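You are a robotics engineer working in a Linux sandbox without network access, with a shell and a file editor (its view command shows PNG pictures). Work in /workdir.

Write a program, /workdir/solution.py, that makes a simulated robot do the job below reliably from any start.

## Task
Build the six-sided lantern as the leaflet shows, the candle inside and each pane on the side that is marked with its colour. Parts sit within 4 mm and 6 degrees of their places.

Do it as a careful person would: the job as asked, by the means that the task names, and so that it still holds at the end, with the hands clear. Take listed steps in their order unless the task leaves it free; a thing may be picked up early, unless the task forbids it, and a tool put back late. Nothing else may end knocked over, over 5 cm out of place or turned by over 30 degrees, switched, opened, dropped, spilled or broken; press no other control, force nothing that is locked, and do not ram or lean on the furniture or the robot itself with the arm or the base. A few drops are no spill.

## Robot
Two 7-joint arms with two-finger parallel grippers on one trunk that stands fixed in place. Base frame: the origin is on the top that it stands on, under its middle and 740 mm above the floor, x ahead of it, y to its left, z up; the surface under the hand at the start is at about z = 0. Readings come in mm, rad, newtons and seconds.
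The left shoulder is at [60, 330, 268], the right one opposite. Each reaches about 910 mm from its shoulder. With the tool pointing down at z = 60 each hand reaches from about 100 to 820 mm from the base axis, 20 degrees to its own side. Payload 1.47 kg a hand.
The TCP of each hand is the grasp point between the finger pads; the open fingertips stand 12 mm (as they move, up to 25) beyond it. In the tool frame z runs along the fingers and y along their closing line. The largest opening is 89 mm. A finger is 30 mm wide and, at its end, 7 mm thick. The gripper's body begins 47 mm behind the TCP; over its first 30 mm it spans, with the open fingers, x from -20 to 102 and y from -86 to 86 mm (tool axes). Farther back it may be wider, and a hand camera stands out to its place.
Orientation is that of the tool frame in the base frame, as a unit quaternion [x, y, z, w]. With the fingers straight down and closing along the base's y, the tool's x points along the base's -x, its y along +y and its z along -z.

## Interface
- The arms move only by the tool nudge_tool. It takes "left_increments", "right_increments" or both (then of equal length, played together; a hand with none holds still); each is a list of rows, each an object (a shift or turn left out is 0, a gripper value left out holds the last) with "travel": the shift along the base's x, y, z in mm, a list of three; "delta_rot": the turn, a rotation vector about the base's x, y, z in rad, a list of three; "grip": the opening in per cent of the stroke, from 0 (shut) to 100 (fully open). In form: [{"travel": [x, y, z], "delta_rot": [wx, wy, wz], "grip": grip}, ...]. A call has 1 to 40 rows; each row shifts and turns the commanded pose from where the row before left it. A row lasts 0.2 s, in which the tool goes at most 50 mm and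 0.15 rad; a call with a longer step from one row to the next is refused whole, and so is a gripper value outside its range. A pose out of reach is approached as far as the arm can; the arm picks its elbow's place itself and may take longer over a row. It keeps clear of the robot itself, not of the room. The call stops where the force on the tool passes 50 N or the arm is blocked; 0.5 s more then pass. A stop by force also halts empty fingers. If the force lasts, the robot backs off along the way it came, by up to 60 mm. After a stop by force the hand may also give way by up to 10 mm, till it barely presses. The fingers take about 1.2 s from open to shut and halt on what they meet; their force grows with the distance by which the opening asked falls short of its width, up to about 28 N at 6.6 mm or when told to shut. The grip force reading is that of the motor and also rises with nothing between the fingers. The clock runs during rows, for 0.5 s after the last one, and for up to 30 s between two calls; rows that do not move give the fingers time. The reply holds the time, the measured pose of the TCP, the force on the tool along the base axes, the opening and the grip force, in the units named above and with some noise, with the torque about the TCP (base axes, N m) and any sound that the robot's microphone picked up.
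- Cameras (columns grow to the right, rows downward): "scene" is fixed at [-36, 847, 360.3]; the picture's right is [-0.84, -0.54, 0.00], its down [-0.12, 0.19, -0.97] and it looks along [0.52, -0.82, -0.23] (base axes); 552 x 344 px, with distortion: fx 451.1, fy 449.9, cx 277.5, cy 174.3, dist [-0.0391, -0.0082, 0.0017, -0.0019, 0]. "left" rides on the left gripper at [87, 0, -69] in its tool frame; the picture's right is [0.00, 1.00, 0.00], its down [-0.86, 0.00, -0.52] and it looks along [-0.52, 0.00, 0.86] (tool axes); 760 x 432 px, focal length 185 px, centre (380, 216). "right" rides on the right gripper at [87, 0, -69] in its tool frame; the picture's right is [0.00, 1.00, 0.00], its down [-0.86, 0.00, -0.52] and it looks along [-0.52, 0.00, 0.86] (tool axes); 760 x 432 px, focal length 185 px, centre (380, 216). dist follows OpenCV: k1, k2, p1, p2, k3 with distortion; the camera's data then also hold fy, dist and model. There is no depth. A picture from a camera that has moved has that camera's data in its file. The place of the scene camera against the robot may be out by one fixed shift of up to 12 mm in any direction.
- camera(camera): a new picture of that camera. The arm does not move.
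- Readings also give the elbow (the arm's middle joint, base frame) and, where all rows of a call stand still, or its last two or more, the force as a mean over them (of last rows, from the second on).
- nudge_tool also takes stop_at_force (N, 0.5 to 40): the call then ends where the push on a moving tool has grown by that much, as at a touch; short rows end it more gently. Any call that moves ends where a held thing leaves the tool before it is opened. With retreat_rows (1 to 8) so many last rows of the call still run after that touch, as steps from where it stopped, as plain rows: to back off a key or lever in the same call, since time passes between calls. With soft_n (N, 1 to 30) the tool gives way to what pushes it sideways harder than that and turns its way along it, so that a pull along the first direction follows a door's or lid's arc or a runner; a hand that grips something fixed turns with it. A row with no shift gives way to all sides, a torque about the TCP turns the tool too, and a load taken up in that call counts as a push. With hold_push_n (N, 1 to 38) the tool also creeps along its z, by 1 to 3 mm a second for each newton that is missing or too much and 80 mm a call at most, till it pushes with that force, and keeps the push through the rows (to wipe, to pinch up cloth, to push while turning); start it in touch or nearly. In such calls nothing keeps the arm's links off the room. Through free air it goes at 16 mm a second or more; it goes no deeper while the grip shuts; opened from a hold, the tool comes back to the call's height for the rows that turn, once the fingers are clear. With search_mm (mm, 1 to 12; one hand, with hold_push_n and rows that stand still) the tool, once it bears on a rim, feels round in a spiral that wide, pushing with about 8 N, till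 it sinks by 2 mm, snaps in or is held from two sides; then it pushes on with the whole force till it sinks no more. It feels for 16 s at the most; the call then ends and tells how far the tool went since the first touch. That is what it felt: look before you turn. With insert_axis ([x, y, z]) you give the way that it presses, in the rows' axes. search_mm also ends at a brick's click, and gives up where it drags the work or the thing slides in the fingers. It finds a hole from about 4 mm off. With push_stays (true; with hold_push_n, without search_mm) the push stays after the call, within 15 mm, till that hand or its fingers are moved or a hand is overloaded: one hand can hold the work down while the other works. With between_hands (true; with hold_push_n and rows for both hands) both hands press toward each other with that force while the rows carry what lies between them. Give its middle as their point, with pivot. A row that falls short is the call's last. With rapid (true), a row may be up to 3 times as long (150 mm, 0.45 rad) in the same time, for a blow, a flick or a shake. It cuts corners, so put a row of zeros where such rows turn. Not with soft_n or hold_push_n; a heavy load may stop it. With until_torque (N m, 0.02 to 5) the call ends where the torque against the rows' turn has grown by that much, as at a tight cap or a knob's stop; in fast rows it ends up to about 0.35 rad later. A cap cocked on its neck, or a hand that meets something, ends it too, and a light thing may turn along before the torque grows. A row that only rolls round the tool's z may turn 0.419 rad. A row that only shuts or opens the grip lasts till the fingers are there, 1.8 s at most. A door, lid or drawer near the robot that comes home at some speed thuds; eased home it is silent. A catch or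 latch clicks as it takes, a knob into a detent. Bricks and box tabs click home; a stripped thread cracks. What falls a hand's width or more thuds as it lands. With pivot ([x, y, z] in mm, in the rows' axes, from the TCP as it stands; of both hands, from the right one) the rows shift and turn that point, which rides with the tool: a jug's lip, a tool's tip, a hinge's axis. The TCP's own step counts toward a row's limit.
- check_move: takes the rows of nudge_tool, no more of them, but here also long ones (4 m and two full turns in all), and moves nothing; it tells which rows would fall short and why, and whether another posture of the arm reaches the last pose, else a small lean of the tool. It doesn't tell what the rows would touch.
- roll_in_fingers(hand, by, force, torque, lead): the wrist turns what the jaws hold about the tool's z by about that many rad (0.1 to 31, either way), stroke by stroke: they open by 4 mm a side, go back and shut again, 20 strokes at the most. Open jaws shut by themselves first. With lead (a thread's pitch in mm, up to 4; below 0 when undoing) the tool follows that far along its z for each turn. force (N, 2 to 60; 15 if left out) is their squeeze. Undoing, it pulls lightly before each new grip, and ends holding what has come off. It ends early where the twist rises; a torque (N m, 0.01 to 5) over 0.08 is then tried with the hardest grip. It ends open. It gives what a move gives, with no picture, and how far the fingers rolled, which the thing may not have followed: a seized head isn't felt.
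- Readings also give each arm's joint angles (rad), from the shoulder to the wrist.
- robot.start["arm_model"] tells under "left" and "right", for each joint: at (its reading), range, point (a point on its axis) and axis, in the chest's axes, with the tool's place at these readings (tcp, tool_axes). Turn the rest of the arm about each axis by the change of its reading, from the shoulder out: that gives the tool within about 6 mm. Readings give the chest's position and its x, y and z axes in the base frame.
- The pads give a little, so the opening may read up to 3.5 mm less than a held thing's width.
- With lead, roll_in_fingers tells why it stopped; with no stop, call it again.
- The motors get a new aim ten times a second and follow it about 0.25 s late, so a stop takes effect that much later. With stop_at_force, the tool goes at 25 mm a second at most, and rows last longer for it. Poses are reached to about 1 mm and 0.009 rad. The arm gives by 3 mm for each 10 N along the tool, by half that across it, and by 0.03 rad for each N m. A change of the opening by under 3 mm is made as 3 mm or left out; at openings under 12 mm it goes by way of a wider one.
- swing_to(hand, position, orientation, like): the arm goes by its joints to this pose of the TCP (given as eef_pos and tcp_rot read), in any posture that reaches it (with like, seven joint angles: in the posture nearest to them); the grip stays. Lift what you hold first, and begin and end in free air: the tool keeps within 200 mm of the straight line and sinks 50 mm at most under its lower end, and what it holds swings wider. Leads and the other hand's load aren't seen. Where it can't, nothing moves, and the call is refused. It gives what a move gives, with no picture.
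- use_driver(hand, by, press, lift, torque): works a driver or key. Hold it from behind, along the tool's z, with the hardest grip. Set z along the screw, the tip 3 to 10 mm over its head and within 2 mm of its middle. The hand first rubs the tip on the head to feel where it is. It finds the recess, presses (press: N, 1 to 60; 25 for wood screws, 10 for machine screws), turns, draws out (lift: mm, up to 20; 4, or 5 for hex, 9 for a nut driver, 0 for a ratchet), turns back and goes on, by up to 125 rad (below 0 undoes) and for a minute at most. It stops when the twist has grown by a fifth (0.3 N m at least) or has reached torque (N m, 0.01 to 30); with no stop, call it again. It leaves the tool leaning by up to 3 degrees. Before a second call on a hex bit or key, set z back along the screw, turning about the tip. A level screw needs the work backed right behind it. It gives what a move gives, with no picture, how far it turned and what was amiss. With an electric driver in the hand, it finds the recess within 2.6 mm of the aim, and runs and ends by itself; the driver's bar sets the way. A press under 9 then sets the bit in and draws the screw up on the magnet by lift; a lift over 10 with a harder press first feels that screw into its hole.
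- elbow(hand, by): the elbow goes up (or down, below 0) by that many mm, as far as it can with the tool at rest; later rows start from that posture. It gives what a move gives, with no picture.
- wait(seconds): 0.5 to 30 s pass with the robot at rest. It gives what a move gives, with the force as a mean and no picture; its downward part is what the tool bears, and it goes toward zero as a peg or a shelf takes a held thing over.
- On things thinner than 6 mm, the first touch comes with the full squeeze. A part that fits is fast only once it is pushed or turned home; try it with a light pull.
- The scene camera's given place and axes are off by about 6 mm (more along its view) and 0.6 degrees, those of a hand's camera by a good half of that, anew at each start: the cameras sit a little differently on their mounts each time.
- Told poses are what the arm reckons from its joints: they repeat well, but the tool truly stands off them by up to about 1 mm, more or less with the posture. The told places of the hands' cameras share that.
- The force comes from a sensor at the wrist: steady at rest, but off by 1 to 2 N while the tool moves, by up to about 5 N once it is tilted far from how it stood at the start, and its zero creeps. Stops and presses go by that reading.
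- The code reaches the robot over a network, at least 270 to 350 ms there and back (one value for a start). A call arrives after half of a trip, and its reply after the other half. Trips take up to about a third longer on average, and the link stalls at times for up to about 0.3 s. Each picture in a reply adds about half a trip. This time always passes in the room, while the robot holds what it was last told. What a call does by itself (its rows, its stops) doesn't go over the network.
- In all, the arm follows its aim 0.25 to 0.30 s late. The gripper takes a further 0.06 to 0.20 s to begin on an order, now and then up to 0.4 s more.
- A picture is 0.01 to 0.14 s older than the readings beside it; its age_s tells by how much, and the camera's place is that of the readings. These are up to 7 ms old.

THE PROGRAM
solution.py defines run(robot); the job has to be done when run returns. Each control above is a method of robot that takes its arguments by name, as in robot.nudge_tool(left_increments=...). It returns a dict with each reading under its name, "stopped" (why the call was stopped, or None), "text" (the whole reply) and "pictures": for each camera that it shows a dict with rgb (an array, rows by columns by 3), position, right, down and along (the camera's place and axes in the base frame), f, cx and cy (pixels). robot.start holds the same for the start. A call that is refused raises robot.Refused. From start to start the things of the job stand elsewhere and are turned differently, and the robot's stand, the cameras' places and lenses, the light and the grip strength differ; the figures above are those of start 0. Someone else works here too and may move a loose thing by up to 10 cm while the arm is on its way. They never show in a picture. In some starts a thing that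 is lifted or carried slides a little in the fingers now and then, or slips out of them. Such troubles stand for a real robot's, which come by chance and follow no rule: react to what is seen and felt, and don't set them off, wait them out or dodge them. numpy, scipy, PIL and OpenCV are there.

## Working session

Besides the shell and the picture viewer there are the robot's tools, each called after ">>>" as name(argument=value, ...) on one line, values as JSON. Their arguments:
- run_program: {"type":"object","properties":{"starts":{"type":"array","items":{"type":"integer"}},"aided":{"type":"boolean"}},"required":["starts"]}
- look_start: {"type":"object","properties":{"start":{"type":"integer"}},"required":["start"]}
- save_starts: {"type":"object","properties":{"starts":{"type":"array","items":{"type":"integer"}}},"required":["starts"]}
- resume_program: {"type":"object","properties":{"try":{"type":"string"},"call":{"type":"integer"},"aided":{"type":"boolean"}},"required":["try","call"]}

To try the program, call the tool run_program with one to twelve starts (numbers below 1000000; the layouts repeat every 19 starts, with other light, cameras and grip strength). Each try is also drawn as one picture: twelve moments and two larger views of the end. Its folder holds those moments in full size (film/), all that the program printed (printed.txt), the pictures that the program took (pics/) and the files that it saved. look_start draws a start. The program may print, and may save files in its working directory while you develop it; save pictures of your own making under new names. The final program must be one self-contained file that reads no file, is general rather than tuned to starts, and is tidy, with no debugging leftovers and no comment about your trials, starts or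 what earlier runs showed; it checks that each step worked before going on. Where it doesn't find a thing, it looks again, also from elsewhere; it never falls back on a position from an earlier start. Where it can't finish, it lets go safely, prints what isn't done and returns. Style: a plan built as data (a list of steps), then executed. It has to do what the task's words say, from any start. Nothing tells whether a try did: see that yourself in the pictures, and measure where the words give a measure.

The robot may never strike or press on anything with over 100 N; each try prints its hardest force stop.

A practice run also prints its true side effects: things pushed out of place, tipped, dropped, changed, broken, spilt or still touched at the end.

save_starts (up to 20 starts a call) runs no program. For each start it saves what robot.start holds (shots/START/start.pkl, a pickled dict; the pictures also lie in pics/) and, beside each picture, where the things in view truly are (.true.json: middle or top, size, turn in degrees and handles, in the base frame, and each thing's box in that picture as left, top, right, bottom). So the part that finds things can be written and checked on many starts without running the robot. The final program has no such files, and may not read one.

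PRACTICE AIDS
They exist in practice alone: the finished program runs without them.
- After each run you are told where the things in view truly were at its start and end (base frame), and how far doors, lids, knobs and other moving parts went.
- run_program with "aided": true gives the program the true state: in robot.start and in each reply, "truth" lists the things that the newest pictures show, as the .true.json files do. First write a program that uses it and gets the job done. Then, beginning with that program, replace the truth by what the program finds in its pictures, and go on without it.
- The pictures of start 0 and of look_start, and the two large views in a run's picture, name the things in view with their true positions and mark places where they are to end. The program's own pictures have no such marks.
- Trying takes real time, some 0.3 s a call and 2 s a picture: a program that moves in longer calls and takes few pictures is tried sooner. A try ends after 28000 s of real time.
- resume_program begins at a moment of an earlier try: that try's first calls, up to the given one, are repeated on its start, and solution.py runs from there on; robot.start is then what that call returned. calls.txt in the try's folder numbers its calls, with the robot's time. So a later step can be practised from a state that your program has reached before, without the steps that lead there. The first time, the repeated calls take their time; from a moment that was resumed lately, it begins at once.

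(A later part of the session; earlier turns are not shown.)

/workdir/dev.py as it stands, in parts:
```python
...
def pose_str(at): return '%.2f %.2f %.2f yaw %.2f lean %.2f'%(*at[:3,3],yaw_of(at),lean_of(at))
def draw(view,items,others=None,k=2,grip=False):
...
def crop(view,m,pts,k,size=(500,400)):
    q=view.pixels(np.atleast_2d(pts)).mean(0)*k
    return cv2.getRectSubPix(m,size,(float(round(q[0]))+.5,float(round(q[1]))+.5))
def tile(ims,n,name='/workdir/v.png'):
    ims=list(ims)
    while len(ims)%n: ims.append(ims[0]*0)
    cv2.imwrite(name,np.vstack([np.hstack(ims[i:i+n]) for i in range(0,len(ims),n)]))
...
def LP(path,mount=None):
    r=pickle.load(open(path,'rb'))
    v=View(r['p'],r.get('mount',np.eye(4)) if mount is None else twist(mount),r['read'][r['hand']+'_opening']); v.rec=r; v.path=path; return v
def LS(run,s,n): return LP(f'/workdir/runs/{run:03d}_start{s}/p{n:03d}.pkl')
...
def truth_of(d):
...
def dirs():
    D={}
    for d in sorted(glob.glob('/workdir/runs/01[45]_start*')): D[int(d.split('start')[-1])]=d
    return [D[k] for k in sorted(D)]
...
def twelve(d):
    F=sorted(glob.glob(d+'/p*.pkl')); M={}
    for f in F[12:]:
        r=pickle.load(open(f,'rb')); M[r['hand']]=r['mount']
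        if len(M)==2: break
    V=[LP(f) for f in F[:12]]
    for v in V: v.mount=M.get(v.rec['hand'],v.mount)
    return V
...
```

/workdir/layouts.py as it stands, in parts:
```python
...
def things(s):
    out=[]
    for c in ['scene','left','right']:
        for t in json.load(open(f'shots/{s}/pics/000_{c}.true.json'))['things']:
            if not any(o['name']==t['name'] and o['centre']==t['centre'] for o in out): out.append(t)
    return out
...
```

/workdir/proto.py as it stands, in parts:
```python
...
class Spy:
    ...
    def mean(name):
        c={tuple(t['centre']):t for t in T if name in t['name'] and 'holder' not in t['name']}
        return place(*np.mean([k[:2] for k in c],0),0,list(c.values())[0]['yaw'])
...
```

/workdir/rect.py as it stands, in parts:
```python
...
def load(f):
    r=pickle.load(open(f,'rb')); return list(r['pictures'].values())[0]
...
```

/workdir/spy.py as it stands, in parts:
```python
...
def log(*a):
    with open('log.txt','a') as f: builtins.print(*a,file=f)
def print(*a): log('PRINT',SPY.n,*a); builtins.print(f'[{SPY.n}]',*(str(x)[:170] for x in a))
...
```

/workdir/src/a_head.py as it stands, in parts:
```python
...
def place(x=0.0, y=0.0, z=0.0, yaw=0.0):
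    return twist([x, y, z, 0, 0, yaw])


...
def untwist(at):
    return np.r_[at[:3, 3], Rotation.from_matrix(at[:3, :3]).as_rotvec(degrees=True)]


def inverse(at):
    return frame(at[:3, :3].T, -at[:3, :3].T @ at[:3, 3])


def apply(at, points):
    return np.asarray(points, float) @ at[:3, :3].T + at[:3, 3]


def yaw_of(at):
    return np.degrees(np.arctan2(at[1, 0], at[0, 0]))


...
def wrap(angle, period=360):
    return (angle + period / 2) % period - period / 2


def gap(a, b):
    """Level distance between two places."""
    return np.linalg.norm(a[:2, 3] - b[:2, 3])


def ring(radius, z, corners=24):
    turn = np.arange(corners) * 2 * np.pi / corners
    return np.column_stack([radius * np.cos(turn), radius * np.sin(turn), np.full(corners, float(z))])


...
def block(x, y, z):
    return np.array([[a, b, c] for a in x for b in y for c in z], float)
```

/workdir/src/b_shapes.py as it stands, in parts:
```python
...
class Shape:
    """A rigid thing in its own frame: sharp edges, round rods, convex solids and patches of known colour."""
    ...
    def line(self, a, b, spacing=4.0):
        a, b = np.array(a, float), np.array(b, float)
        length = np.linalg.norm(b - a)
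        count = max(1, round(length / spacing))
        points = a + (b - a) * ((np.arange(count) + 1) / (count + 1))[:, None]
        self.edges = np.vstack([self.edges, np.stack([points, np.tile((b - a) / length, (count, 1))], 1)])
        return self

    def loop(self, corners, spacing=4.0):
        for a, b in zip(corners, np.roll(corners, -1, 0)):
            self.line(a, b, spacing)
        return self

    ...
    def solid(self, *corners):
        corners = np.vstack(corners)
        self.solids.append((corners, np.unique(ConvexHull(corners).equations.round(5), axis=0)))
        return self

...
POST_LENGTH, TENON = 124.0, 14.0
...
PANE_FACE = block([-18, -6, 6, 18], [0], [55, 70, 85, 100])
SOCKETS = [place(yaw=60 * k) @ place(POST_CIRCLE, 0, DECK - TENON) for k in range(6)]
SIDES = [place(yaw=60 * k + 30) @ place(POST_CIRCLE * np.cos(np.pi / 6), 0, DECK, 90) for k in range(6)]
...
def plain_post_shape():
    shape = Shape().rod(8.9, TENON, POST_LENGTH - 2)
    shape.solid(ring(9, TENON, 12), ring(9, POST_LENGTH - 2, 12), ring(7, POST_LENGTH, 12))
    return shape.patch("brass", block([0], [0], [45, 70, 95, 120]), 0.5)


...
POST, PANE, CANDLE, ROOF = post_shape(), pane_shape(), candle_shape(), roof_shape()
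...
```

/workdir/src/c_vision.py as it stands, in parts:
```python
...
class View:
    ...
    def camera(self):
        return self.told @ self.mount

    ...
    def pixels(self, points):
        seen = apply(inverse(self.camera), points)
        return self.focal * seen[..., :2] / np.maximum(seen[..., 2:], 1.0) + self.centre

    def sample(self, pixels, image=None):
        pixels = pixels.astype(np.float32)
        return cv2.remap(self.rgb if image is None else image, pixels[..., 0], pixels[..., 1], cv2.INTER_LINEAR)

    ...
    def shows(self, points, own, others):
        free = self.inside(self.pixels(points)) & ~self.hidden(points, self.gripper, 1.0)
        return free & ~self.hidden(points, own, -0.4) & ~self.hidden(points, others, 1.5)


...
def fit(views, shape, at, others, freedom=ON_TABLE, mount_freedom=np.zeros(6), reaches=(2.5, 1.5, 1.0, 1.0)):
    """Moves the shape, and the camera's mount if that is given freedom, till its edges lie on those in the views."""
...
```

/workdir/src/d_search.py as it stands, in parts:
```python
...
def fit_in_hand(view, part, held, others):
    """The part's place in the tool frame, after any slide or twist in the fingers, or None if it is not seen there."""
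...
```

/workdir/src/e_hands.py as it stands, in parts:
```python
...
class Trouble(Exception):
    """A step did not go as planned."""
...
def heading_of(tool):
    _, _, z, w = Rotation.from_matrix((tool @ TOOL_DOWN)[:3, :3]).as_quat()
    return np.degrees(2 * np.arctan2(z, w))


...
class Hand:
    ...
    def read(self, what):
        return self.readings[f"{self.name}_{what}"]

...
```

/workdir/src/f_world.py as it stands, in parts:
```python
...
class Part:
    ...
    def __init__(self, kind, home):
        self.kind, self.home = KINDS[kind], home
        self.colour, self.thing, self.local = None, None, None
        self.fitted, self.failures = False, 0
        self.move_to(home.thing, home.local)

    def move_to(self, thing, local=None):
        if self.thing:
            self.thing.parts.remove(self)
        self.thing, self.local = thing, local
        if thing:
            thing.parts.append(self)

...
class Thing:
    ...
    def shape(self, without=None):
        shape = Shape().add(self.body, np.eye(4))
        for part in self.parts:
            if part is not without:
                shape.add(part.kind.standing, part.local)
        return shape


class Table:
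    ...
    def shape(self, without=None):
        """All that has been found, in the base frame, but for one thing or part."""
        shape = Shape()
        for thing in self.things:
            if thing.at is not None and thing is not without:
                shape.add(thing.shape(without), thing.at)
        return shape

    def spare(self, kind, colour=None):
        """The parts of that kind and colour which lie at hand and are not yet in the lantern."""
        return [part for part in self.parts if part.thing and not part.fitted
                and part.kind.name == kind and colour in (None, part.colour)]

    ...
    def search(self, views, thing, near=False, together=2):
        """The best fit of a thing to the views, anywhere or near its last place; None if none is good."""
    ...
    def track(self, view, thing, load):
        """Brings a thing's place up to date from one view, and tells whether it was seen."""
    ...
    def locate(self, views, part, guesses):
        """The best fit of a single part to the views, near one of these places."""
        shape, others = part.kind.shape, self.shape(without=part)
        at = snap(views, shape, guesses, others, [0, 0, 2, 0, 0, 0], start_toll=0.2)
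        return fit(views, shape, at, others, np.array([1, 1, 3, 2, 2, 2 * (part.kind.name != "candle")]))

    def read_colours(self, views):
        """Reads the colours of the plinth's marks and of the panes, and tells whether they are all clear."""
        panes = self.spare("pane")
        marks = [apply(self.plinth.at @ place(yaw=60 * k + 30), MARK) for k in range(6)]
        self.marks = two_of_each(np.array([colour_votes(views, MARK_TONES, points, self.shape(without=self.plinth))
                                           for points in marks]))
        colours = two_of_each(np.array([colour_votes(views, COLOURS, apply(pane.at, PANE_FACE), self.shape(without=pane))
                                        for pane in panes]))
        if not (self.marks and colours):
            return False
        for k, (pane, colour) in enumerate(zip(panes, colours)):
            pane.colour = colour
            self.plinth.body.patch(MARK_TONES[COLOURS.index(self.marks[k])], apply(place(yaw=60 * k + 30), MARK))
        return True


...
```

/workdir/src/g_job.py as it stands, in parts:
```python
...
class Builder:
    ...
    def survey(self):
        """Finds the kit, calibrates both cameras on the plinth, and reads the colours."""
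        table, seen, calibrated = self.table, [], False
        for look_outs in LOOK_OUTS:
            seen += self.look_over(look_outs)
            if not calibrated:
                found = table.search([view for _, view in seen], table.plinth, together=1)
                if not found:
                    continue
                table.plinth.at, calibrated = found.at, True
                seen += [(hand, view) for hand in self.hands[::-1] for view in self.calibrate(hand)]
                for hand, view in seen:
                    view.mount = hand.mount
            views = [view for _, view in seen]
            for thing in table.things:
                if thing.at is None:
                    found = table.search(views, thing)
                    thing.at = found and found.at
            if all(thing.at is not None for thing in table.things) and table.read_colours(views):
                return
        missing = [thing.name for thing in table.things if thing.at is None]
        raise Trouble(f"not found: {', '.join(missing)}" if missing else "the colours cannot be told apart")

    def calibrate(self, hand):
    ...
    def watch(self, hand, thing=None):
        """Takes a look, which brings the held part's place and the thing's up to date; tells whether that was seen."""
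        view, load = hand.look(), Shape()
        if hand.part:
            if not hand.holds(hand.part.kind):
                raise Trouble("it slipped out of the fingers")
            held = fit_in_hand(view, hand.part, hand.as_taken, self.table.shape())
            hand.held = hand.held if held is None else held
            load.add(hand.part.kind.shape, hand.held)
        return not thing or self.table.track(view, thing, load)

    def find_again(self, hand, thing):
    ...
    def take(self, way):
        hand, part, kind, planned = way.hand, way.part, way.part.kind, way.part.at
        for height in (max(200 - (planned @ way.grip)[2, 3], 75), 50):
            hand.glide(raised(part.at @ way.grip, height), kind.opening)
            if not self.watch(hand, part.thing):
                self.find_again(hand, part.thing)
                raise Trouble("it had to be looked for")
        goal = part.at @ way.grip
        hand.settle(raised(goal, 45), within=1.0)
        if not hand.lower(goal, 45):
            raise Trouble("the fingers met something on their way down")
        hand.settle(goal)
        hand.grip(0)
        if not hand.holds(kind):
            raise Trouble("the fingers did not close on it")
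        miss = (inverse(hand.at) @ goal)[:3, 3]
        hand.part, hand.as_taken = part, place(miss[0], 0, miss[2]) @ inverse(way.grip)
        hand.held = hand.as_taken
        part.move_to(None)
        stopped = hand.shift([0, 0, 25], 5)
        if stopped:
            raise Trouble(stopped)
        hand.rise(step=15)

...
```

```bash
cd /workdir; head -120 runs/018_start19/log.txt | cut -c1-150
```

```text
[8 13s] search plinth {'together': 1} 449.5 68.6 0.0 y-5.3 l0.0 0.97
[10 18s]   track plinth 447.0 60.7 0.0 y-5.5 l0.0 s0.92 n432
[12 21s]   track plinth 446.7 61.1 0.0 y-5.6 l0.0 s0.80 n432
[14 25s]   track plinth 444.3 64.7 0.0 y-5.5 l0.0 s0.75 n432
[16 30s]   track plinth 448.8 66.1 0.0 y-5.6 l0.0 s0.87 n432
[16 30s] calib right [ 2.48 -1.41  1.63  0.15 -0.03  0.1 ] s0.94
[20 38s]   track plinth 450.5 62.9 0.0 y-5.2 l0.0 s0.98 n432
[22 41s]   track plinth 449.9 63.4 0.0 y-5.2 l0.0 s0.95 n432
[24 45s]   track plinth 449.6 67.4 0.0 y-5.2 l0.0 s1.00 n432
[26 50s]   track plinth 445.8 66.4 0.0 y-5.3 l0.0 s0.96 n432
[26 50s] calib left [ 0.94  0.28 -0.25  0.02  0.37  0.17] s0.97
[26 50s] search roof {} 538.9 353.3 0.0 y41.5 l0.0 0.86
[26 50s] search post holder {} 245.7 247.0 0.0 y121.2 l0.0 0.92
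[26 50s] search pane holder {} 455.5 -127.6 0.0 y76.5 l0.0 0.87
[26 50s] search candle {} 220.7 69.8 0.0 y0.0 l0.0 0.94
[29 60s] CANDLE left turn 135 lean 10 r 306 wrist 13 -16
[31 63s]   track candle 221.7 70.5 0.0 y0.0 l0.0 s0.95 n77
[33 66s]   track candle 221.3 71.3 0.0 y0.0 l0.0 s0.94 n77
[44 88s]   in hand [ 0.2  0.   1.3 -0.   0.  -0. ] s0.84
[44 88s]   track plinth 448.3 64.9 0.0 y-5.2 l0.0 s0.97 n427
[48 95s]   in hand [ 0.3  0.   1.4 -0.   0.  -0. ] s0.92
[48 95s]   track plinth 447.5 65.9 0.0 y-5.2 l0.0 s0.96 n257
[54 106s]   short 0.3 miss [ 0.3 -0.6 -0.2  0.   0.1  0. ]
[58 113s]   track plinth 447.6 65.2 0.0 y-5.3 l0.0 s0.95 n460
[58 113s]   locate candle [ 0.2 -0.1  0.3 -0.3  0.3 -0. ] s0.98 n53 sd [0.8 0.5 0.8 0.7 0.8 0. ]
[61 118s] POST left turn 90 lean 10 r 141 wrist 53 -8
[63 121s]   track post holder 247.4 247.7 0.0 y121.6 l0.0 s0.86 n642
[65 123s]   track post holder 247.3 247.9 0.0 y121.4 l0.0 s0.81 n628
[74 141s]   in hand [-0.1  1.3  1.8  0.9  0.3 -1.6] s0.69
[74 141s]   track plinth 449.0 64.5 0.0 y-5.2 l0.0 s0.97 n470
[78 147s]   in hand [-0.   1.3  1.7  0.9  0.3 -1.3] s0.64
[78 147s]   track plinth 448.1 64.7 0.0 y-5.3 l0.0 s0.96 n413
[84 159s]   short 0.6 miss [ 1.4  0.1 -0.9 -0.  -0.8  0.2]
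[88 166s]   track plinth 448.2 64.9 0.0 y-5.3 l0.0 s0.98 n456
[88 166s]   locate post [-0.1 -0.2  1.1 -0.2  0.  -0.2] s0.87 n135 sd [0.8 0.5 1.3 0.3 0.5 1.9]
[91 172s] POST left turn 30 lean 0 r 185 wrist -23 -5
[93 174s]   track post holder 247.4 246.9 0.0 y121.5 l0.0 s0.91 n577
[95 176s]   track post holder 247.0 247.2 0.0 y121.5 l0.0 s0.87 n573
[104 194s]   in hand [ 0.2 -0.1  1.4  0.1  0.   8.2] s0.72
[104 194s]   track plinth 448.8 64.5 0.0 y-5.1 l0.0 s0.94 n517
[108 201s]   in hand [-0.  -0.2  1.4  0.1  0.1 10.9] s0.73
[108 201s]   track plinth 448.4 65.0 0.0 y-5.1 l0.0 s0.91 n504
PRINT 114 JAM post 12.6
[114 211s]   short 12.6 miss [  2.4  -0.2 -12.6  -0.    0.1  -0.3]
[117 215s]   in hand [ 2.3  1.2  1.2  0.7 -1.3  9.9] s0.69
[117 215s]   track plinth 448.6 64.6 0.0 y-5.1 l0.0 s0.94 n521
[121 221s]   in hand [-0.2 -0.7  0.9 -0.   0.1 12.2] s0.72
[121 221s]   track plinth 448.2 65.0 0.0 y-5.1 l0.0 s0.91 n500
PRINT 126 JAM post 12.4
[126 230s]   short 12.4 miss [  2.2  -0.6 -12.4   0.1   0.1  -0.1]
[129 234s]   in hand [ 2.6  1.2  1.2  0.8 -1.3  3.6] s0.70
[129 234s]   track plinth 448.6 64.5 0.0 y-5.1 l0.0 s0.93 n521
[133 240s]   in hand [ 0.1 -0.3  0.7  0.1  0.   9.6] s0.74
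[133 240s]   track plinth 448.1 64.9 0.0 y-5.2 l0.0 s0.94 n492
PRINT 137 JAM post 11.4
[137 248s]   short 11.4 miss [  3.4  -0.9 -11.4  -0.2   0.    0. ]
[140 252s]   in hand [ 3.3  1.8  0.9  1.  -1.8  8.6] s0.68
[140 252s]   track plinth 448.5 64.7 0.0 y-5.1 l0.0 s0.93 n521
[144 258s]   in hand [ 0.2 -0.5  0.4 -0.1 -0.1 12.4] s0.74
[144 258s]   track plinth 448.2 65.1 0.0 y-5.1 l0.0 s0.93 n496
PRINT 150 JAM post 13.5
[150 268s]   short 13.5 miss [  1.6  -0.4 -13.5   0.2  -0.1  -0.1]
[153 272s]   in hand [ 4.9  3.1  0.3  1.6 -2.7  9.1] s0.70
[153 272s]   track plinth 448.8 64.8 0.0 y-5.1 l0.0 s0.94 n521
[157 278s]   in hand [-0.7 -1.2 -0.9 -0.5  0.4  9. ] s0.66
[157 278s]   track plinth 448.3 65.1 0.0 y-5.1 l0.0 s0.93 n495
PRINT 161 JAM post 12.2
[161 286s]   short 12.2 miss [  1.3  -0.1 -12.2  -0.1  -0.2  -0.1]
[164 290s]   in hand [ 0.1 -0.  -1.4  0.1 -0.   9.6] s0.61
[164 290s]   track plinth 448.7 64.8 0.0 y-5.0 l0.0 s0.95 n521
[168 296s]   in hand [ 0.1 -0.7 -1.8 -0.2 -0.   8.2] s0.64
[168 296s]   track plinth 448.2 65.0 0.0 y-5.1 l0.0 s0.91 n499
PRINT 174 JAM post 10.4
[174 307s]   short 10.4 miss [  2.5  -0.6 -10.4  -0.3  -0.4   0.3]
[177 311s]   in hand [ 0.2 -0.7 -0.8 -0.1 -0.   0.4] s0.52
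[177 311s]   track plinth 448.9 64.7 0.0 y-5.0 l0.0 s0.95 n517
[181 317s]   in hand [ 0.1 -0.8 -9.3 -0.1  0.   3.9] s0.62
[181 317s]   track plinth 448.4 65.1 0.0 y-5.2 l0.0 s0.94 n486
[183 323s]   short 3.9 miss [ 2.1 -0.6 -3.9  0.2  0.1 -0.1]
[187 329s]   track plinth 448.8 64.8 0.0 y-5.1 l0.0 s0.81 n545
[187 329s]   locate post [ 0.1  0.2 13.6 -0.5 -0.2  0.2] s0.37 n174 sd [0.4 0.8 1.9 0.7 0.2 1.5]
[190 334s] POST left turn 30 lean 0 r 189 wrist 3 63
[192 337s]   track post holder 247.0 247.3 0.0 y121.3 l0.0 s0.91 n479
[194 339s]   track post holder 246.6 247.4 0.0 y121.5 l0.0 s0.86 n467
[202 355s]   in hand [0.2 0.2 1.3 0.2 0.  6.8] s0.73
[202 355s]   track plinth 449.2 65.4 0.0 y-5.4 l0.0 s0.83 n573
[206 362s]   in hand [-0.1 -0.1  1.3  0.2  0.1 10.4] s0.73
[206 362s]   track plinth 448.2 65.3 0.0 y-5.1 l0.0 s0.82 n559
PRINT 208 JAM post 12.5
[208 366s]   short 12.5 miss [  1.    0.4 -12.5   0.2   0.2  -0.1]
[211 370s]   in hand [ 1.3  0.1  1.2  0.2 -0.6  9.4] s0.74
[211 370s]   track plinth 449.0 65.5 0.0 y-5.2 l0.0 s0.83 n575
[215 376s]   in hand [ 0.7 -0.1  0.9  0.  -0.2  8.6] s0.74
[215 376s]   track plinth 448.1 65.5 0.0 y-5.0 l0.0 s0.82 n554
PRINT 220 JAM post 11.9
[220 385s]   short 11.9 miss [  1.2   0.3 -11.9   0.1   0.1  -0. ]
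[223 389s]   in hand [ 2.   0.5  1.2  0.3 -1.   8.6] s0.73
[223 389s]   track plinth 449.1 65.4 0.0 y-5.2 l0.0 s0.86 n573
[227 396s]   in hand [ 1.9  0.5  1.2  0.4 -1.   8.9] s0.76
[227 396s]   track plinth 448.3 65.4 0.0 y-5.1 l0.0 s0.78 n555
PRINT 233 JAM post 11.8
[233 406s]   short 11.8 miss [  1.2   0.3 -11.8   0.3  -0.3  -0.1]
[236 410s]   in hand [ 2.7  0.7  1.3  0.5 -1.4  1.8] s0.75
[236 410s]   track plinth 448.9 65.4 0.0 y-5.3 l0.0 s0.85 n575
[240 416s]   in hand [ 0.3 -0.6  0.8 -0.2 -0.1  9.4] s0.72
[240 416s]   track plinth 448.4 65.5 0.0 y-5.0 l0.0 s0.83 n547
PRINT 246 JAM post 12.5
[246 427s]   short 12.5 miss [  0.6   0.4 -12.5   0.4   0.5   0. ]
[249 431s]   in hand [ 2.4  0.7  1.5  0.4 -1.3  8.3] s0.75
[249 431s]   track plinth 448.9 65.3 0.0 y-5.1 l0.0 s0.83 n574
[253 437s]   in hand [ 0.7 -0.5  1.  -0.2 -0.3  8.5] s0.71
[253 437s]   track plinth 448.0 65.3 0.0 y-5.1 l0.0 s0.83 n550
PRINT 259 JAM post 14.6
[259 447s]   short 14.6 miss [  0.7   0.9 -14.6   0.6  -0.2  -0. ]
[262 451s]   in hand [ 2.6  0.6  1.3  0.4 -1.4 11.2] s0.74
[262 451s]   track plinth 449.0 65.1 0.0 y-5.1 l0.0 s0.84 n574
[266 457s]   in hand [ 0.6 -0.6  0.8 -0.2 -0.2  9.5] s0.74
[266 457s]   track plinth 448.3 65.4 0.0 y-5.1 l0.0 s0.80 n549
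PRINT 269 JAM post 12.0
[269 463s]   short 12.0 miss [  0.6   0.1 -12.    0.3  -0.3  -0.2]
```

```bash
cd /workdir; cat >> dev.py <<'E'
def table_of(v):
    T=Table(); s=v.rec['state']; T.marks=s['marks']
    for t,at in zip(T.things,s['things']): t.at=at
    for p,(k,c,th,local,fitted) in zip(T.parts,s['parts']):
        p.colour=c; p.fitted=fitted; p.move_to(None if th is None else T.things[th],local)
    return T
def true_in_hand(v,key):
    c=[t for t in v.rec['truth'] if t['name'].endswith(key)]
    return min(c,key=lambda t:np.linalg.norm(v.tool[:3,3]-t['centre']-[0,0,40]))
E
cat > t15.py <<'E'
exec(open('dev.py').read())
ims=[]
for n in (78,108,206):
    v=LS(18,19,n); T=table_of(v); s=v.rec['state']; part=T.parts[s['part']]
    t=true_in_hand(v,'post'); h=fit_in_hand(v,part,s['as_taken'],T.shape())
    print(t,pose_str(v.tool@s['as_taken']),'|',pose_str(v.tool@h))
    for held in (None,s['as_taken'],h):
        m=draw(v,[] if held is None else [(POST,v.tool@held)],k=4)
        ims.append(crop(v,m,apply(v.tool@h,[0,0,85]),4,(280,800)))
tile(ims,9)
E
python3 t15.py
```

```text
{'name': 'lantern post', 'centre': [484.0, 113.0, 93.0], 'size': [18.0, 18.0, 124.0], 'yaw': -124.0, 'tilt': 1, 'foot_top_z': [31.0, 155.0]} 484.84 112.62 30.17 yaw 56.27 lean 1.02 | 483.70 113.32 31.85 yaw 55.01 lean 0.11
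{'name': 'lantern post', 'centre': [424.0, 119.0, 93.0], 'size': [18.0, 18.0, 124.0], 'yaw': -73.0, 'tilt': 0, 'foot_top_z': [31.0, 155.0]} 423.95 119.30 30.78 yaw 106.65 lean 0.24 | 424.11 119.34 32.20 yaw 117.59 lean 0.09
{'name': 'lantern post', 'centre': [390.0, 70.0, 93.0], 'size': [18.0, 18.0, 124.0], 'yaw': -13.0, 'tilt': 1, 'foot_top_z': [31.0, 155.0]} 389.14 70.44 30.89 yaw 167.70 lean 0.26 | 389.27 70.47 32.23 yaw 178.10 lean 0.28
```

View /workdir/v.png

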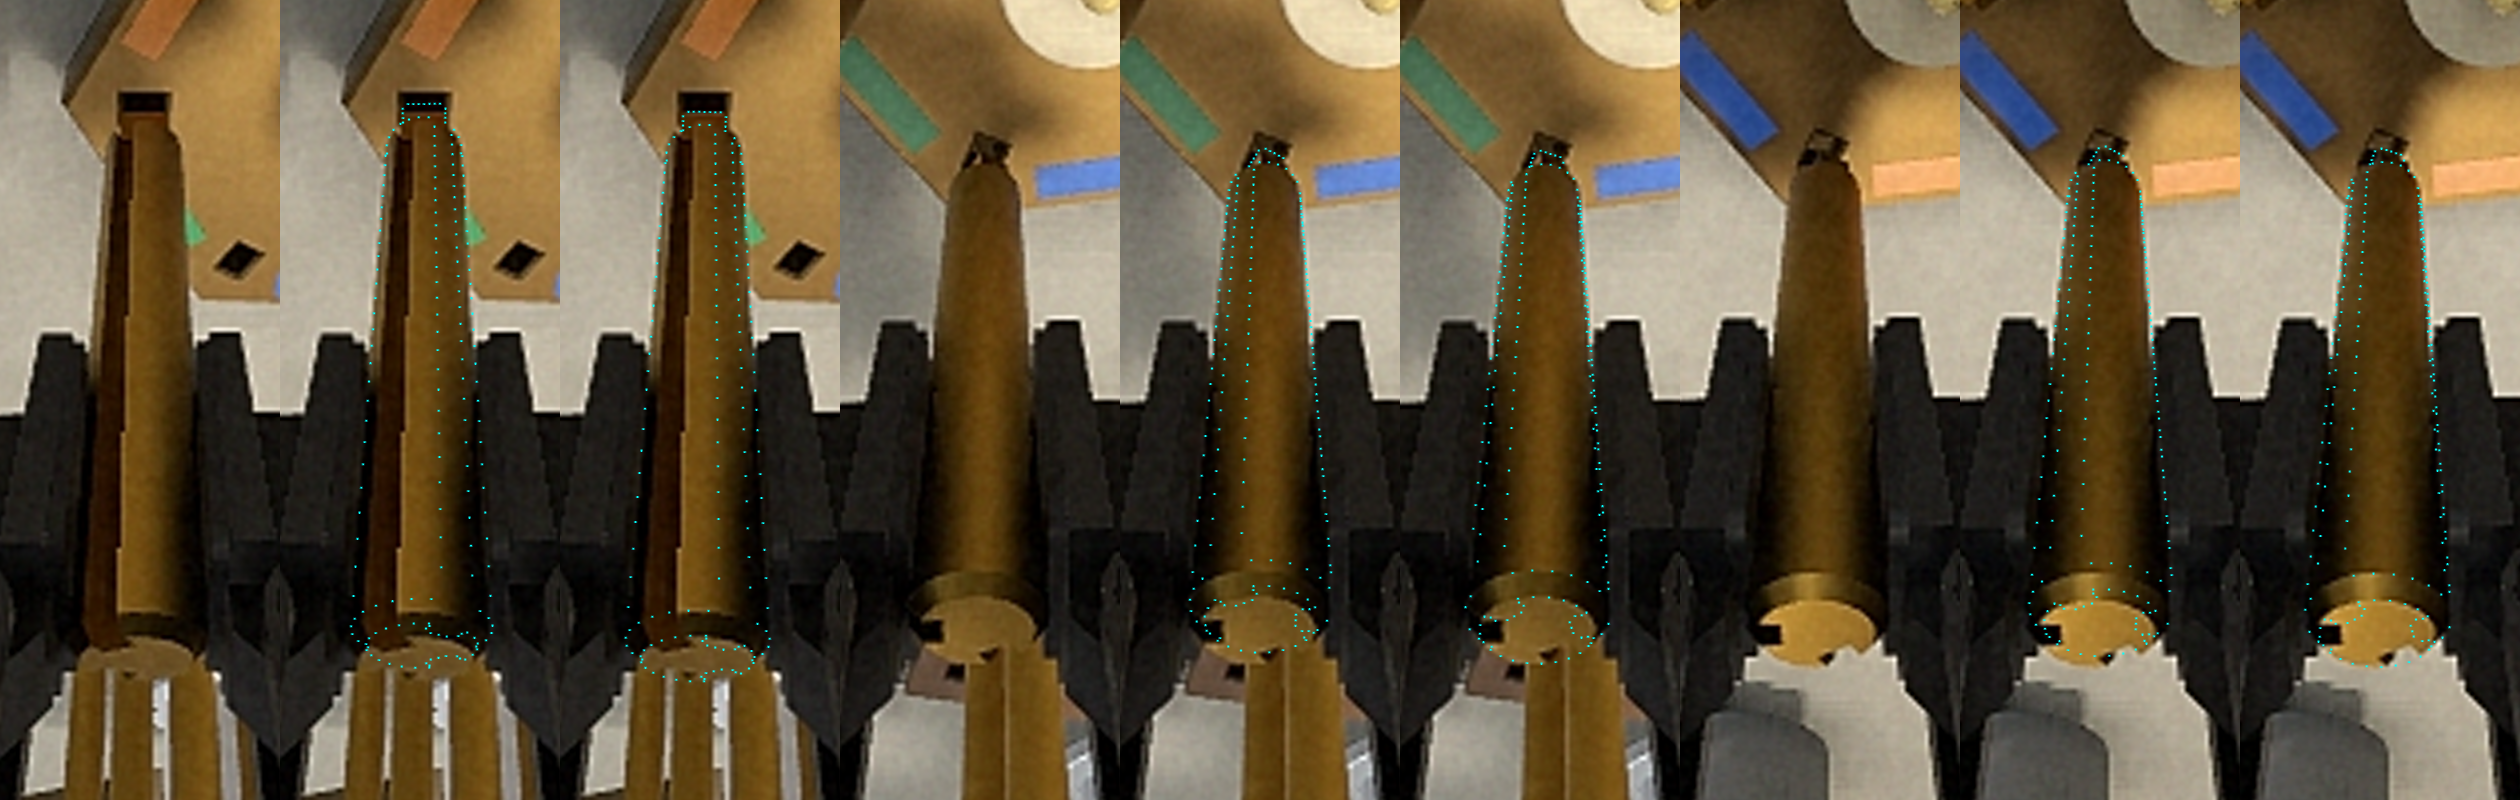

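```bash
cd /workdir; cat > t16.py <<'E'
exec(open('dev.py').read())
import time
GROOVES=Shape().solid(ring(9, TENON, 12), ring(9, POST_LENGTH - 2, 12), ring(7, POST_LENGTH, 12))
for groove in (place(yaw=120), place(yaw=-120)):
    GROOVES.line(*apply(groove, block([4.15], [-2.25, 2.25], [POST_LENGTH])), 1.5)
    for y in (-2.25, 2.25):
        GROOVES.line(*apply(groove, block([4.15, 6.6], [y], [POST_LENGTH])), 1.2)
TOP=plain_post_shape().loop(ring(9, POST_LENGTH - 2)).loop(ring(7, POST_LENGTH))
def notch(v,at):
    pts=np.array([apply(at@place(yaw=y),block([5.0,5.8,6.5],[-1,0,1],[POST_LENGTH])) for y in (120,-120,60,-60)])
    mid=v.sample(v.pixels(apply(at,ring(1.5,POST_LENGTH,8)))[None]).mean((0,1))
    d=np.linalg.norm(np.log((v.sample(v.pixels(pts))+8)/(mid+8)),axis=2).mean(1)
    return d[0]+d[1]-d[2]-d[3]
R={}
for d in dirs()[int(sys.argv[1])::2]:
    W=truth_of(d); V=twelve(d)[:4]; F=sorted(glob.glob(d+'/p*.pkl'))
    for f in F[12:]:
        v=LP(f)
        if v.rec['tag'] in('pick_hi','pick_mid') and gap(v.tool,W['posts'])<75 and v.tool[2,3]>150: V.append(v)
    for v in V[:10]:
        T=Table(); th=T.things[2]; th.at=W['posts']
        tr=[t for t in v.rec['truth'] if t['name']=='lantern post']
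        for p in list(th.parts):
            if v.rec['tag']!='survey' and not any(np.hypot(*(p.at[:2,3]-t['centre'][:2]))<5 for t in tr): p.move_to(None)
        if not T.track(v,th,Shape()): continue
        for p in th.parts:
            o=T.shape(without=p)
            if not v.shows(apply(p.at,ring(7,POST_LENGTH,6)),Shape(),o).all(): continue
            fs=[T.locate([v],p,[p.at@place(yaw=y)]) for y in(0,180)]
            at=fit([v],TOP,p.at,o,np.array([1,1,1,.5,.5,0]),reaches=(1.5,1)).at
            dist=np.linalg.norm(apply(at,[0,0,124])-v.camera[:3,3])
            R.setdefault((v.rec['tag'],gap(v.tool,p.at)<35 and v.rec['tag']!='survey'),[]).append((fs[0].share-fs[1].share,notch(v,at),notch(v,p.at),dist))
for k,r in sorted(R.items()):
    r=np.array(r); print(k,len(r))
    for j,n in enumerate(('share','notch','notch0','dist')): print('   ',n,np.percentile(r[:,j],[0,2,10,25,50,90]),(r[:,j]<0).mean().round(2))
E
(python3 t16.py 0 > o1.txt &) ; python3 t16.py 1 > o2.txt; sleep 8; cat o1.txt o2.txt
```

```text
('pick_hi', np.False_) 84
    share [-0.01  0.03  0.09  0.13  0.25  0.35] 0.01
    notch [0.71 1.04 1.92 2.84 3.55 5.31] 0.0
    notch0 [0.91 0.96 1.66 2.42 3.18 5.02] 0.0
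    dist [105.   111.97 121.23 134.21 147.34 200.43] 0.0
('pick_hi', True) 22
    share [0.14 0.15 0.21 0.24 0.26 0.39] 0.0
    notch [1.98 1.98 2.19 2.69 3.16 4.46] 0.0
    notch0 [1.65 1.72 2.13 2.58 3.01 4.26] 0.0
    dist [144.81 145.64 147.14 150.55 156.09 164.12] 0.0
('pick_mid', np.False_) 82
    share [-0.02  0.06  0.1   0.16  0.25  0.36] 0.01
    notch [0.55 0.58 1.78 2.6  3.42 5.1 ] 0.0
    notch0 [0.42 0.52 1.04 1.92 2.87 5.01] 0.0
    dist [ 71.39  78.94  88.54 102.37 113.18 178.08] 0.0
('pick_mid', True) 22
    share [0.2  0.21 0.23 0.24 0.26 0.38] 0.0
    notch [1.06 1.56 2.29 2.45 2.98 4.04] 0.0
    notch0 [1.03 1.26 1.82 2.04 2.47 3.71] 0.0
    dist [122.9  123.25 124.04 127.31 130.21 134.4 ] 0.0
('survey', np.False_) 146
    share [-0.29 -0.13 -0.01  0.08  0.15  0.28] 0.13
    notch [-0.03  0.16  0.37  0.66  1.19  2.17] 0.01
    notch0 [-0.14  0.12  0.36  0.64  1.03  2.17] 0.01
    dist [328.11 345.55 366.68 399.19 460.53 643.17] 0.0
('pick_hi', np.False_) 84
    share [-0.02  0.    0.1   0.18  0.24  0.33] 0.02
    notch [0.78 1.33 2.35 3.14 3.82 5.84] 0.0
    notch0 [0.71 1.27 2.08 2.81 3.65 5.74] 0.0
    dist [108.28 115.01 126.65 137.51 151.52 195.79] 0.0
('pick_hi', True) 22
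    share [0.1  0.12 0.16 0.21 0.27 0.41] 0.0
    notch [0.59 1.26 2.21 2.89 3.2  4.07] 0.0
    notch0 [0.3  1.03 2.15 2.84 3.05 3.99] 0.0
    dist [146.7  146.78 151.05 151.61 156.18 166.15] 0.0
('pick_mid', np.False_) 83
    share [-0.02  0.04  0.14  0.2   0.25  0.36] 0.01
    notch [0.39 1.39 2.17 3.12 3.8  5.36] 0.0
    notch0 [-0.1   0.57  1.8   2.41  3.36  5.01] 0.01
    dist [ 73.13  82.86  95.94 104.97 123.93 173.8 ] 0.0
('pick_mid', True) 22
    share [0.13 0.15 0.22 0.25 0.32 0.42] 0.0
    notch [1.48 1.7  2.12 2.72 3.12 4.17] 0.0
    notch0 [1.54 1.59 2.01 2.64 2.93 3.82] 0.0
    dist [122.27 122.51 125.2  125.72 130.33 135.98] 0.0
('survey', np.False_) 152
    share [-0.2  -0.12  0.01  0.09  0.17  0.29] 0.1
    notch [-0.03  0.15  0.41  0.88  1.42  2.39] 0.01
    notch0 [-0.05  0.1   0.38  0.69  1.37  2.31] 0.01
    dist [319.06 327.26 355.45 380.13 455.02 634.27] 0.0
```

```bash
cd /workdir; tail -22 runs/018_start19/log.txt | cut -c1-150; sed -n 432,445p runs/018_start19/calls.txt | cut -c1-200; python3 - <<'E'
p='src/b_shapes.py'; s=open(p).read()
s=s.replace('''SOCKETS = [''','''POST_MIDDLE = ring(1.5, POST_LENGTH, 9)
NOTCHES = [apply(place(yaw=yaw), block([5, 5.8, 6.5], [-1, 0, 1], [POST_LENGTH])) for yaw in (120, -120, 60, -60)]
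SOCKETS = [''',1)
open(p,'w').write(s)
p='src/f_world.py'; s=open(p).read()
s=s.replace('''        self.fitted, self.failures = False, 0
''','''        self.fitted, self.failures, self.evidence = False, 0, 0.0
''')
s=s.replace('''    def read_colours(self, views):''','''    def read_grooves(self, view):
        """A post stands in its slot either way round. Its top tells which: the grooves leave two notches in it."""
        spots = np.array([POST_MIDDLE] + NOTCHES)
        for post in self.spare("post"):
            if view.shows(apply(post.at, np.vstack(spots)), Shape(), self.shape(without=post)).all():
                tones = np.log(view.sample(view.pixels(apply(post.at, spots))) + 8)
                post.evidence += np.linalg.norm(tones[1:] - tones[0].mean(0), axis=2).mean(1) @ [1, 1, -1, -1]
            if post.evidence < 0:
                post.local, post.evidence = post.local @ place(yaw=180), -post.evidence
                post.home = post.home._replace(local=post.home.local @ place(yaw=180))

    def read_colours(self, views):''')
open(p,'w').write(s)
p='src/g_job.py'; s=open(p).read()
s=s.replace('''            if all(thing.at is not None for thing in table.things) and table.read_colours(views):
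                return
''','''            if all(thing.at is not None for thing in table.things) and table.read_colours(views):
                for view in views:
                    table.read_grooves(view)
                return
''')
s=s.replace('''        return not thing or self.table.track(view, thing, load)
''','''        if thing and not self.table.track(view, thing, load):
            return False
        if thing and not hand.part:
            self.table.read_grooves(view)
        return True
''')
s=s.replace('''                raise Trouble("it had to be looked for")
''','''                raise Trouble("it had to be looked for")
            if abs(untwist(inverse(planned) @ part.at)).max() > 15:
                raise Trouble("it does not lie as expected")
''')
open(p,'w').write(s)
E
cat > t17.py <<'E'
exec(open('dev.py').read())
for d in dirs()[int(sys.argv[1])::2]:
    W=truth_of(d); V=twelve(d); T=Table()
    for th in T.things: th.at=T.search(V,th).at
    for v in V: T.read_grooves(v)
    print(d[-7:],[round(p.evidence*(1 if abs(wrap(yaw_of(p.at)-yaw_of(W['posts'])))<90 else -1),1).item() for p in T.spare('post')],flush=True)
E
(python3 t17.py 0 > o1.txt &) ; python3 t17.py 1 > o2.txt; sleep 8; cat o1.txt o2.txt
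```

```text
[389 664s]   track plinth 448.0 65.2 0.0 y-5.0 l0.0 s0.85 n623
[389 664s]   locate post [ 0.2 -0.   0.9  0.  -0.1  0.4] s0.63 n162 sd [0.3 0.9 1.3 0.6 0.2 1.5]
[392 670s] POST left turn -60 lean 0 r 240 wrist -81 93
[394 672s]   track post holder 246.6 247.3 0.0 y121.4 l0.0 s0.92 n385
[396 674s]   track post holder 246.7 247.5 0.0 y121.4 l0.0 s0.91 n348
[408 700s]   in hand [ 0.  -0.   1.3  0.  -0.  -3. ] s0.69
[408 700s]   track plinth 448.4 65.2 0.0 y-5.1 l0.0 s0.84 n673
[412 706s]   in hand [-0.2  0.1  1.3  0.1 -0.  -0.9] s0.66
[412 706s]   track plinth 447.6 64.9 0.0 y-5.1 l0.0 s0.81 n602
[418 718s]   short 1.0 miss [-0.7  1.3 -1.   0.8  0.3  0.1]
[422 724s]   track plinth 447.8 65.1 0.0 y-5.1 l0.0 s0.85 n601
[422 724s]   locate post [ 0.  -0.1  1.3 -0.1 -0.   0.1] s0.75 n162 sd [0.6 0.8 1.3 0.5 0.4 1.7]
[425 729s] POST left turn 30 lean 0 r 267 wrist -3 -124
[427 732s]   track post holder 246.6 246.6 0.0 y121.5 l0.0 s0.99 n373
[429 734s]   track post holder 246.6 247.1 0.0 y121.5 l0.0 s0.96 n336
[437 752s]   in hand [ 0.4  0.2  1.5  0.1 -0.1  8.8] s0.68
[437 752s]   track plinth 448.0 65.1 0.0 y-5.1 l0.0 s0.88 n735
[441 758s]   in hand [-0.1 -0.2  1.9  0.1  0.2  5.5] s0.72
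[441 758s]   track plinth 448.4 65.1 0.0 y-5.1 l0.0 s0.81 n713
PRINT 442 post: the left arm did not get there (out of reach)
PRINT 443 Stopped: the left arm did not get there (out of reach).
PRINT 449 Not done: post, blue pane, green pane, orange pane, blue pane, green pane, orange pane, roof.
432 739.8 s nudge_tool
433 741.5 s nudge_tool
434 743.3 s nudge_tool
435 746.6 s nudge_tool
436 751.6 s nudge_tool
437 752.0 s camera
438 753.9 s nudge_tool
439 756.2 s nudge_tool
440 758.1 s nudge_tool
441 758.4 s camera
442 760.4 s nudge_tool
443 764.4 s nudge_tool
444 771.8 s nudge_tool
445 773.2 s nudge_tool
_start1 [3.6, 4.4, 5.5, 3.9, 4.4, 4.9]
_start3 [9.2, 7.9, 7.0, 5.5, 9.2, 10.4]
_start5 [2.6, 3.3, 4.9, 2.7, 3.7, 2.6]
_start7 [3.7, 4.2, 3.9, 3.7, 4.0, 7.6]
start10 [2.5, 4.8, 5.3, 5.5, 7.3, 4.2]
start12 [3.4, 5.1, 6.9, 1.8, 4.0, 6.5]
start14 [3.4, 5.3, 6.1, 3.5, 6.0, 11.6]
start16 [8.0, 9.5, 13.4, 13.6, 12.8, 15.9]
_start2 [5.2, 7.7, 15.3, 6.0, 8.7, 15.0]
_start4 [1.3, 2.9, 4.1, 2.4, 3.5, 2.7]
_start6 [3.9, 4.0, 6.0, 3.9, 4.9, 6.9]
_start9 [6.0, 5.9, 6.3, 8.1, 7.3, 14.9]
start11 [4.9, 7.3, 9.3, 3.1, 7.0, 13.1]
start13 [0.2, 0.8, 1.3, -0.6, -0.4, -1.0]
start15 [5.6, 5.5, 9.0, 5.4, 5.7, 7.8]
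start17 [2.0, 2.8, 3.7, 3.3, 4.5, 5.1]
```

```bash
cd /workdir; python3 - <<'E'
exec(open('dev.py').read())
st=pickle.load(open('shots/0/start.pkl','rb')); print(np.array(st['arm_model']['left']['range']).T)
for n in (429,437,441):
    v=LS(18,19,n); print(v.rec['read']['left_joint angles'],v.rec['read']['left_elbow'],pose_str(v.tool),heading_of(v.tool))
E
ls runs/018_start19/film
```

```text
[[-3.05 -2.02 -3.05 -0.05 -3.05 -1.66 -3.05]
 [ 3.05  2.06  3.05  3.16  3.05  3.11  3.05]]
[0.426, -0.663, 0.014, 2.801, 0.012, 0.998, -0.068] [-67.1, 387.0, 531.0] 301.63 215.70 165.76 yaw -28.52 lean 0.24 151.48435221594403
[0.681, 0.157, -0.152, 1.703, 0.028, 1.278, -2.183] [141.0, 275.0, 549.0] 509.30 59.84 279.81 yaw -154.99 lean 0.36 25.00948449219903
[0.703, 0.271, -0.171, 1.948, 0.056, 0.934, -2.361] [163.0, 254.0, 537.1] 507.27 59.95 146.09 yaw -164.15 lean 0.25 15.846501768064666
00_0s.png
01_41s.png
02_69s.png
03_106s.png
04_154s.png
05_194s.png
06_270s.png
07_334s.png
08_463s.png
09_634s.png
10_706s.png
11_787s.png
```

View /workdir/runs/018_start19/film.png

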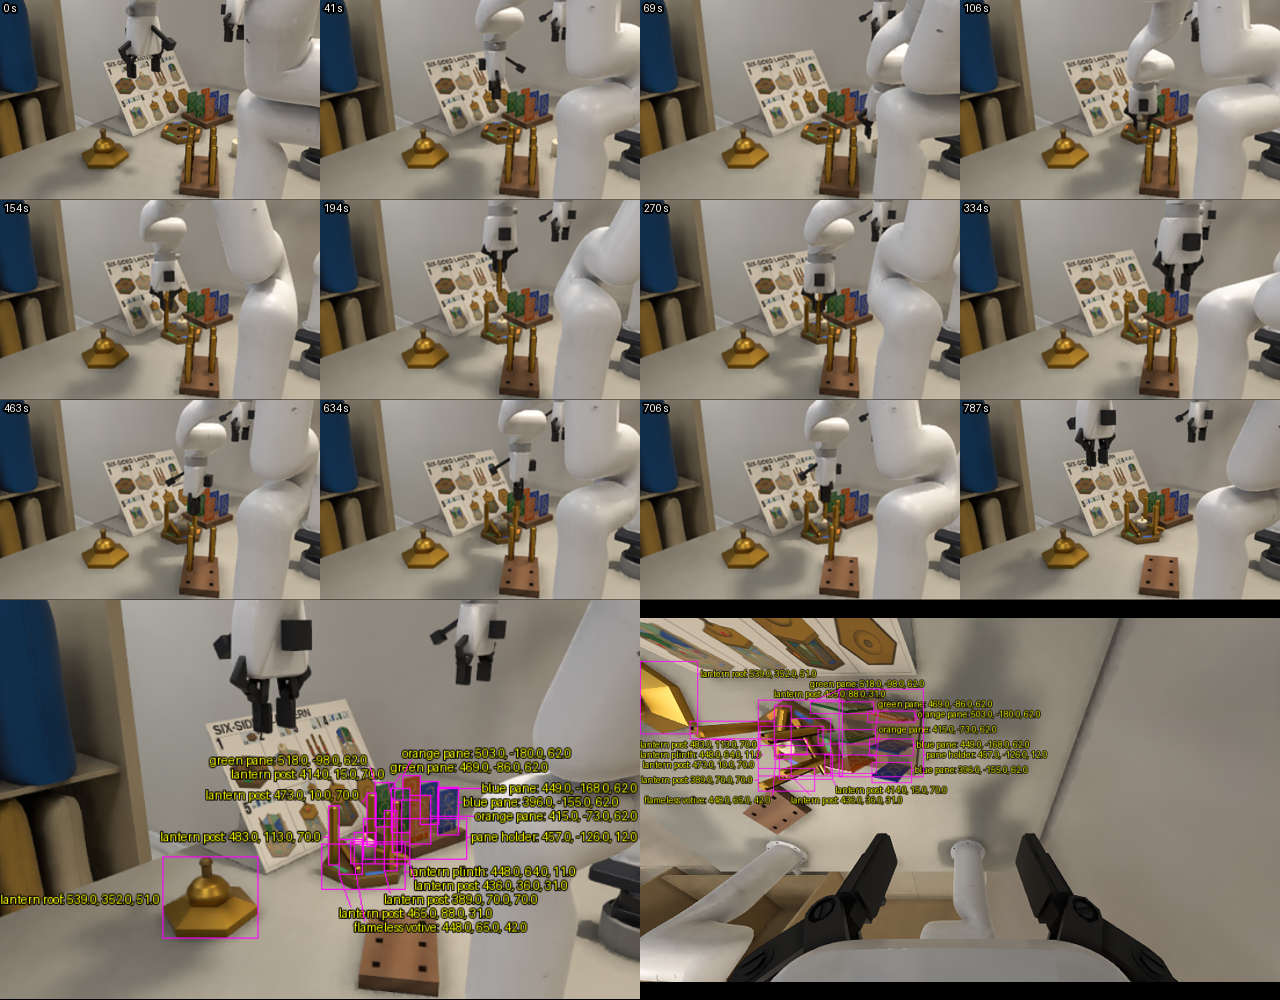

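```bash
cd /workdir; cat > solution.py <<'E'
def run(robot):
    print(robot.start['text'])
    r=robot.check_move(left_increments=[{'travel':[0,0,100]}]); print(r['text'])
    r=robot.nudge_tool(left_increments=[{'travel':[0,0,10]}]*10); print(r['text'])
E
```

```text
(no output)
```

>>> resume_program(try="018_start19", call=442)

```text
start 19: the program ran to its end; ended at 764 s after 2 calls; force stops 0; side effects: hex post5 is still touched; picture: runs/019_start19/film.png
truly, at the start (base frame, mm): lantern plinth middle [448.0, 65.0, 11.0], turned -6.0 degrees; lantern post middle [193.0, 278.0, 70.0], turned -59.0 degrees; lantern post middle [222.0, 231.0, 70.0], turned -59.0 degrees; lantern post middle [250.0, 184.0, 70.0], turned -59.0 degrees; lantern post middle [245.0, 310.0, 70.0], turned -59.0 degrees; lantern post middle [273.0, 262.0, 70.0], turned -59.0 degrees; lantern post middle [302.0, 215.0, 70.0], turned -59.0 degrees; orange pane middle [415.0, -73.0, 62.0], turned -103.0 degrees; green pane middle [469.0, -86.0, 62.0], turned -103.0 degrees; blue pane middle [396.0, -155.0, 62.0], turned -103.0 degrees; orange pane middle [503.0, -180.0, 62.0], turned -103.0 degrees; green pane middle [518.0, -98.0, 62.0], turned -103.0 degrees; blue pane middle [449.0, -168.0, 62.0], turned -103.0 degrees; flameless votive middle [222.0, 70.0, 34.0], turned -107.0 degrees; lantern roof middle [539.0, 352.0, 51.0], turned 161.0 degrees; post holder middle [247.0, 247.0, 11.0], turned -59.0 degrees
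truly, at the end (base frame, mm): lantern plinth middle [448.0, 64.0, 11.0], turned -6.0 degrees; lantern post middle [483.0, 113.0, 70.0], turned -124.0 degrees; lantern post middle [389.0, 70.0, 70.0], turned -6.0 degrees; lantern post middle [473.0, 10.0, 70.0], turned 115.0 degrees; lantern post middle [465.0, 88.0, 31.0], turned -126.0 degrees; lantern post middle [414.0, 15.0, 70.0], turned 54.0 degrees; lantern post middle [508.0, 59.0, 187.0], turned 169.0 degrees; orange pane middle [415.0, -73.0, 62.0], turned -103.0 degrees; green pane middle [469.0, -86.0, 62.0], turned -103.0 degrees; blue pane middle [396.0, -155.0, 62.0], turned -103.0 degrees; orange pane middle [503.0, -180.0, 62.0], turned -103.0 degrees; green pane middle [518.0, -98.0, 62.0], turned -103.0 degrees; blue pane middle [449.0, -168.0, 62.0], turned -103.0 degrees; flameless votive middle [449.0, 64.0, 42.0], turned -112.0 degrees; lantern roof middle [539.0, 352.0, 51.0], turned 161.0 degrees; leaflet middle [666.0, -8.0, 133.0], turned -90.0 degrees
time_s: 760.4
left_eef_pos: [513.6, 60.5, 144.2]
left_tcp_rot: [-0.171, 0.985, 0.002, 0.009]
left_ft_force: [-1.7, 5.1, 22.3]
left_mean force: [-1.94, 5.21, 22.33]
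left_moment: [0.34, 0.23, -0.04]
left_opening: 17.6
left_gripper_force: 27.8
left_joint angles: [0.71, 0.276, -0.182, 1.95, 0.044, 0.908, -2.29]
left_elbow: [165.1, 253.0, 535.9]
right_eef_pos: [430.1, -330.1, 329.7]
right_tcp_rot: [1.0, -0.002, 0.001, -0.001]
right_ft_force: [-0.7, -0.5, -0.3]
right_mean force: [-0.78, -0.45, -0.25]
right_moment: [0.06, -0.1, 0.02]
right_opening: 88.8
right_gripper_force: 0.1
right_joint angles: [0.002, -0.37, -0.003, 2.117, 0.002, 1.393, 0.002]
right_elbow: [2.9, -329.9, 560.1]
left joints allow a turn about the tool's z of: [0.873, -5.934]
chest position: [-0.2, 0.0, 267.9]
chest axes: [[1.0, 0.0, 0.0004], [0.0, 1.0, 0.0], [-0.0004, 0.0, 1.0]]
every row is in reach
time_s: 763.5
left_eef_pos: [508.5, 59.8, 229.6]
left_tcp_rot: [-0.169, 0.986, 0.001, 0.004]
left_ft_force: [0.0, 0.4, -0.5]
left_moment: [-0.08, 0.0, -0.02]
left_opening: 17.6
left_gripper_force: 27.6
left_joint angles: [0.696, 0.176, -0.164, 1.824, 0.024, 1.138, -2.276]
left_elbow: [144.0, 271.0, 546.9]
right_eef_pos: [430.2, -330.1, 329.5]
right_tcp_rot: [1.0, -0.002, 0.001, -0.001]
right_ft_force: [-0.8, -0.6, -0.3]
right_moment: [0.08, -0.12, 0.02]
right_opening: 88.8
right_gripper_force: 0.1
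right_joint angles: [0.002, -0.37, -0.003, 2.117, 0.002, 1.393, 0.002]
right_elbow: [2.9, -329.9, 560.1]
left joints allow a turn about the tool's z of: [0.698, -5.411]
chest position: [-0.1, 0.0, 267.9]
chest axes: [[1.0, 0.0, 0.0], [0.0, 1.0, 0.0], [0.0, 0.0, 1.0]]
```

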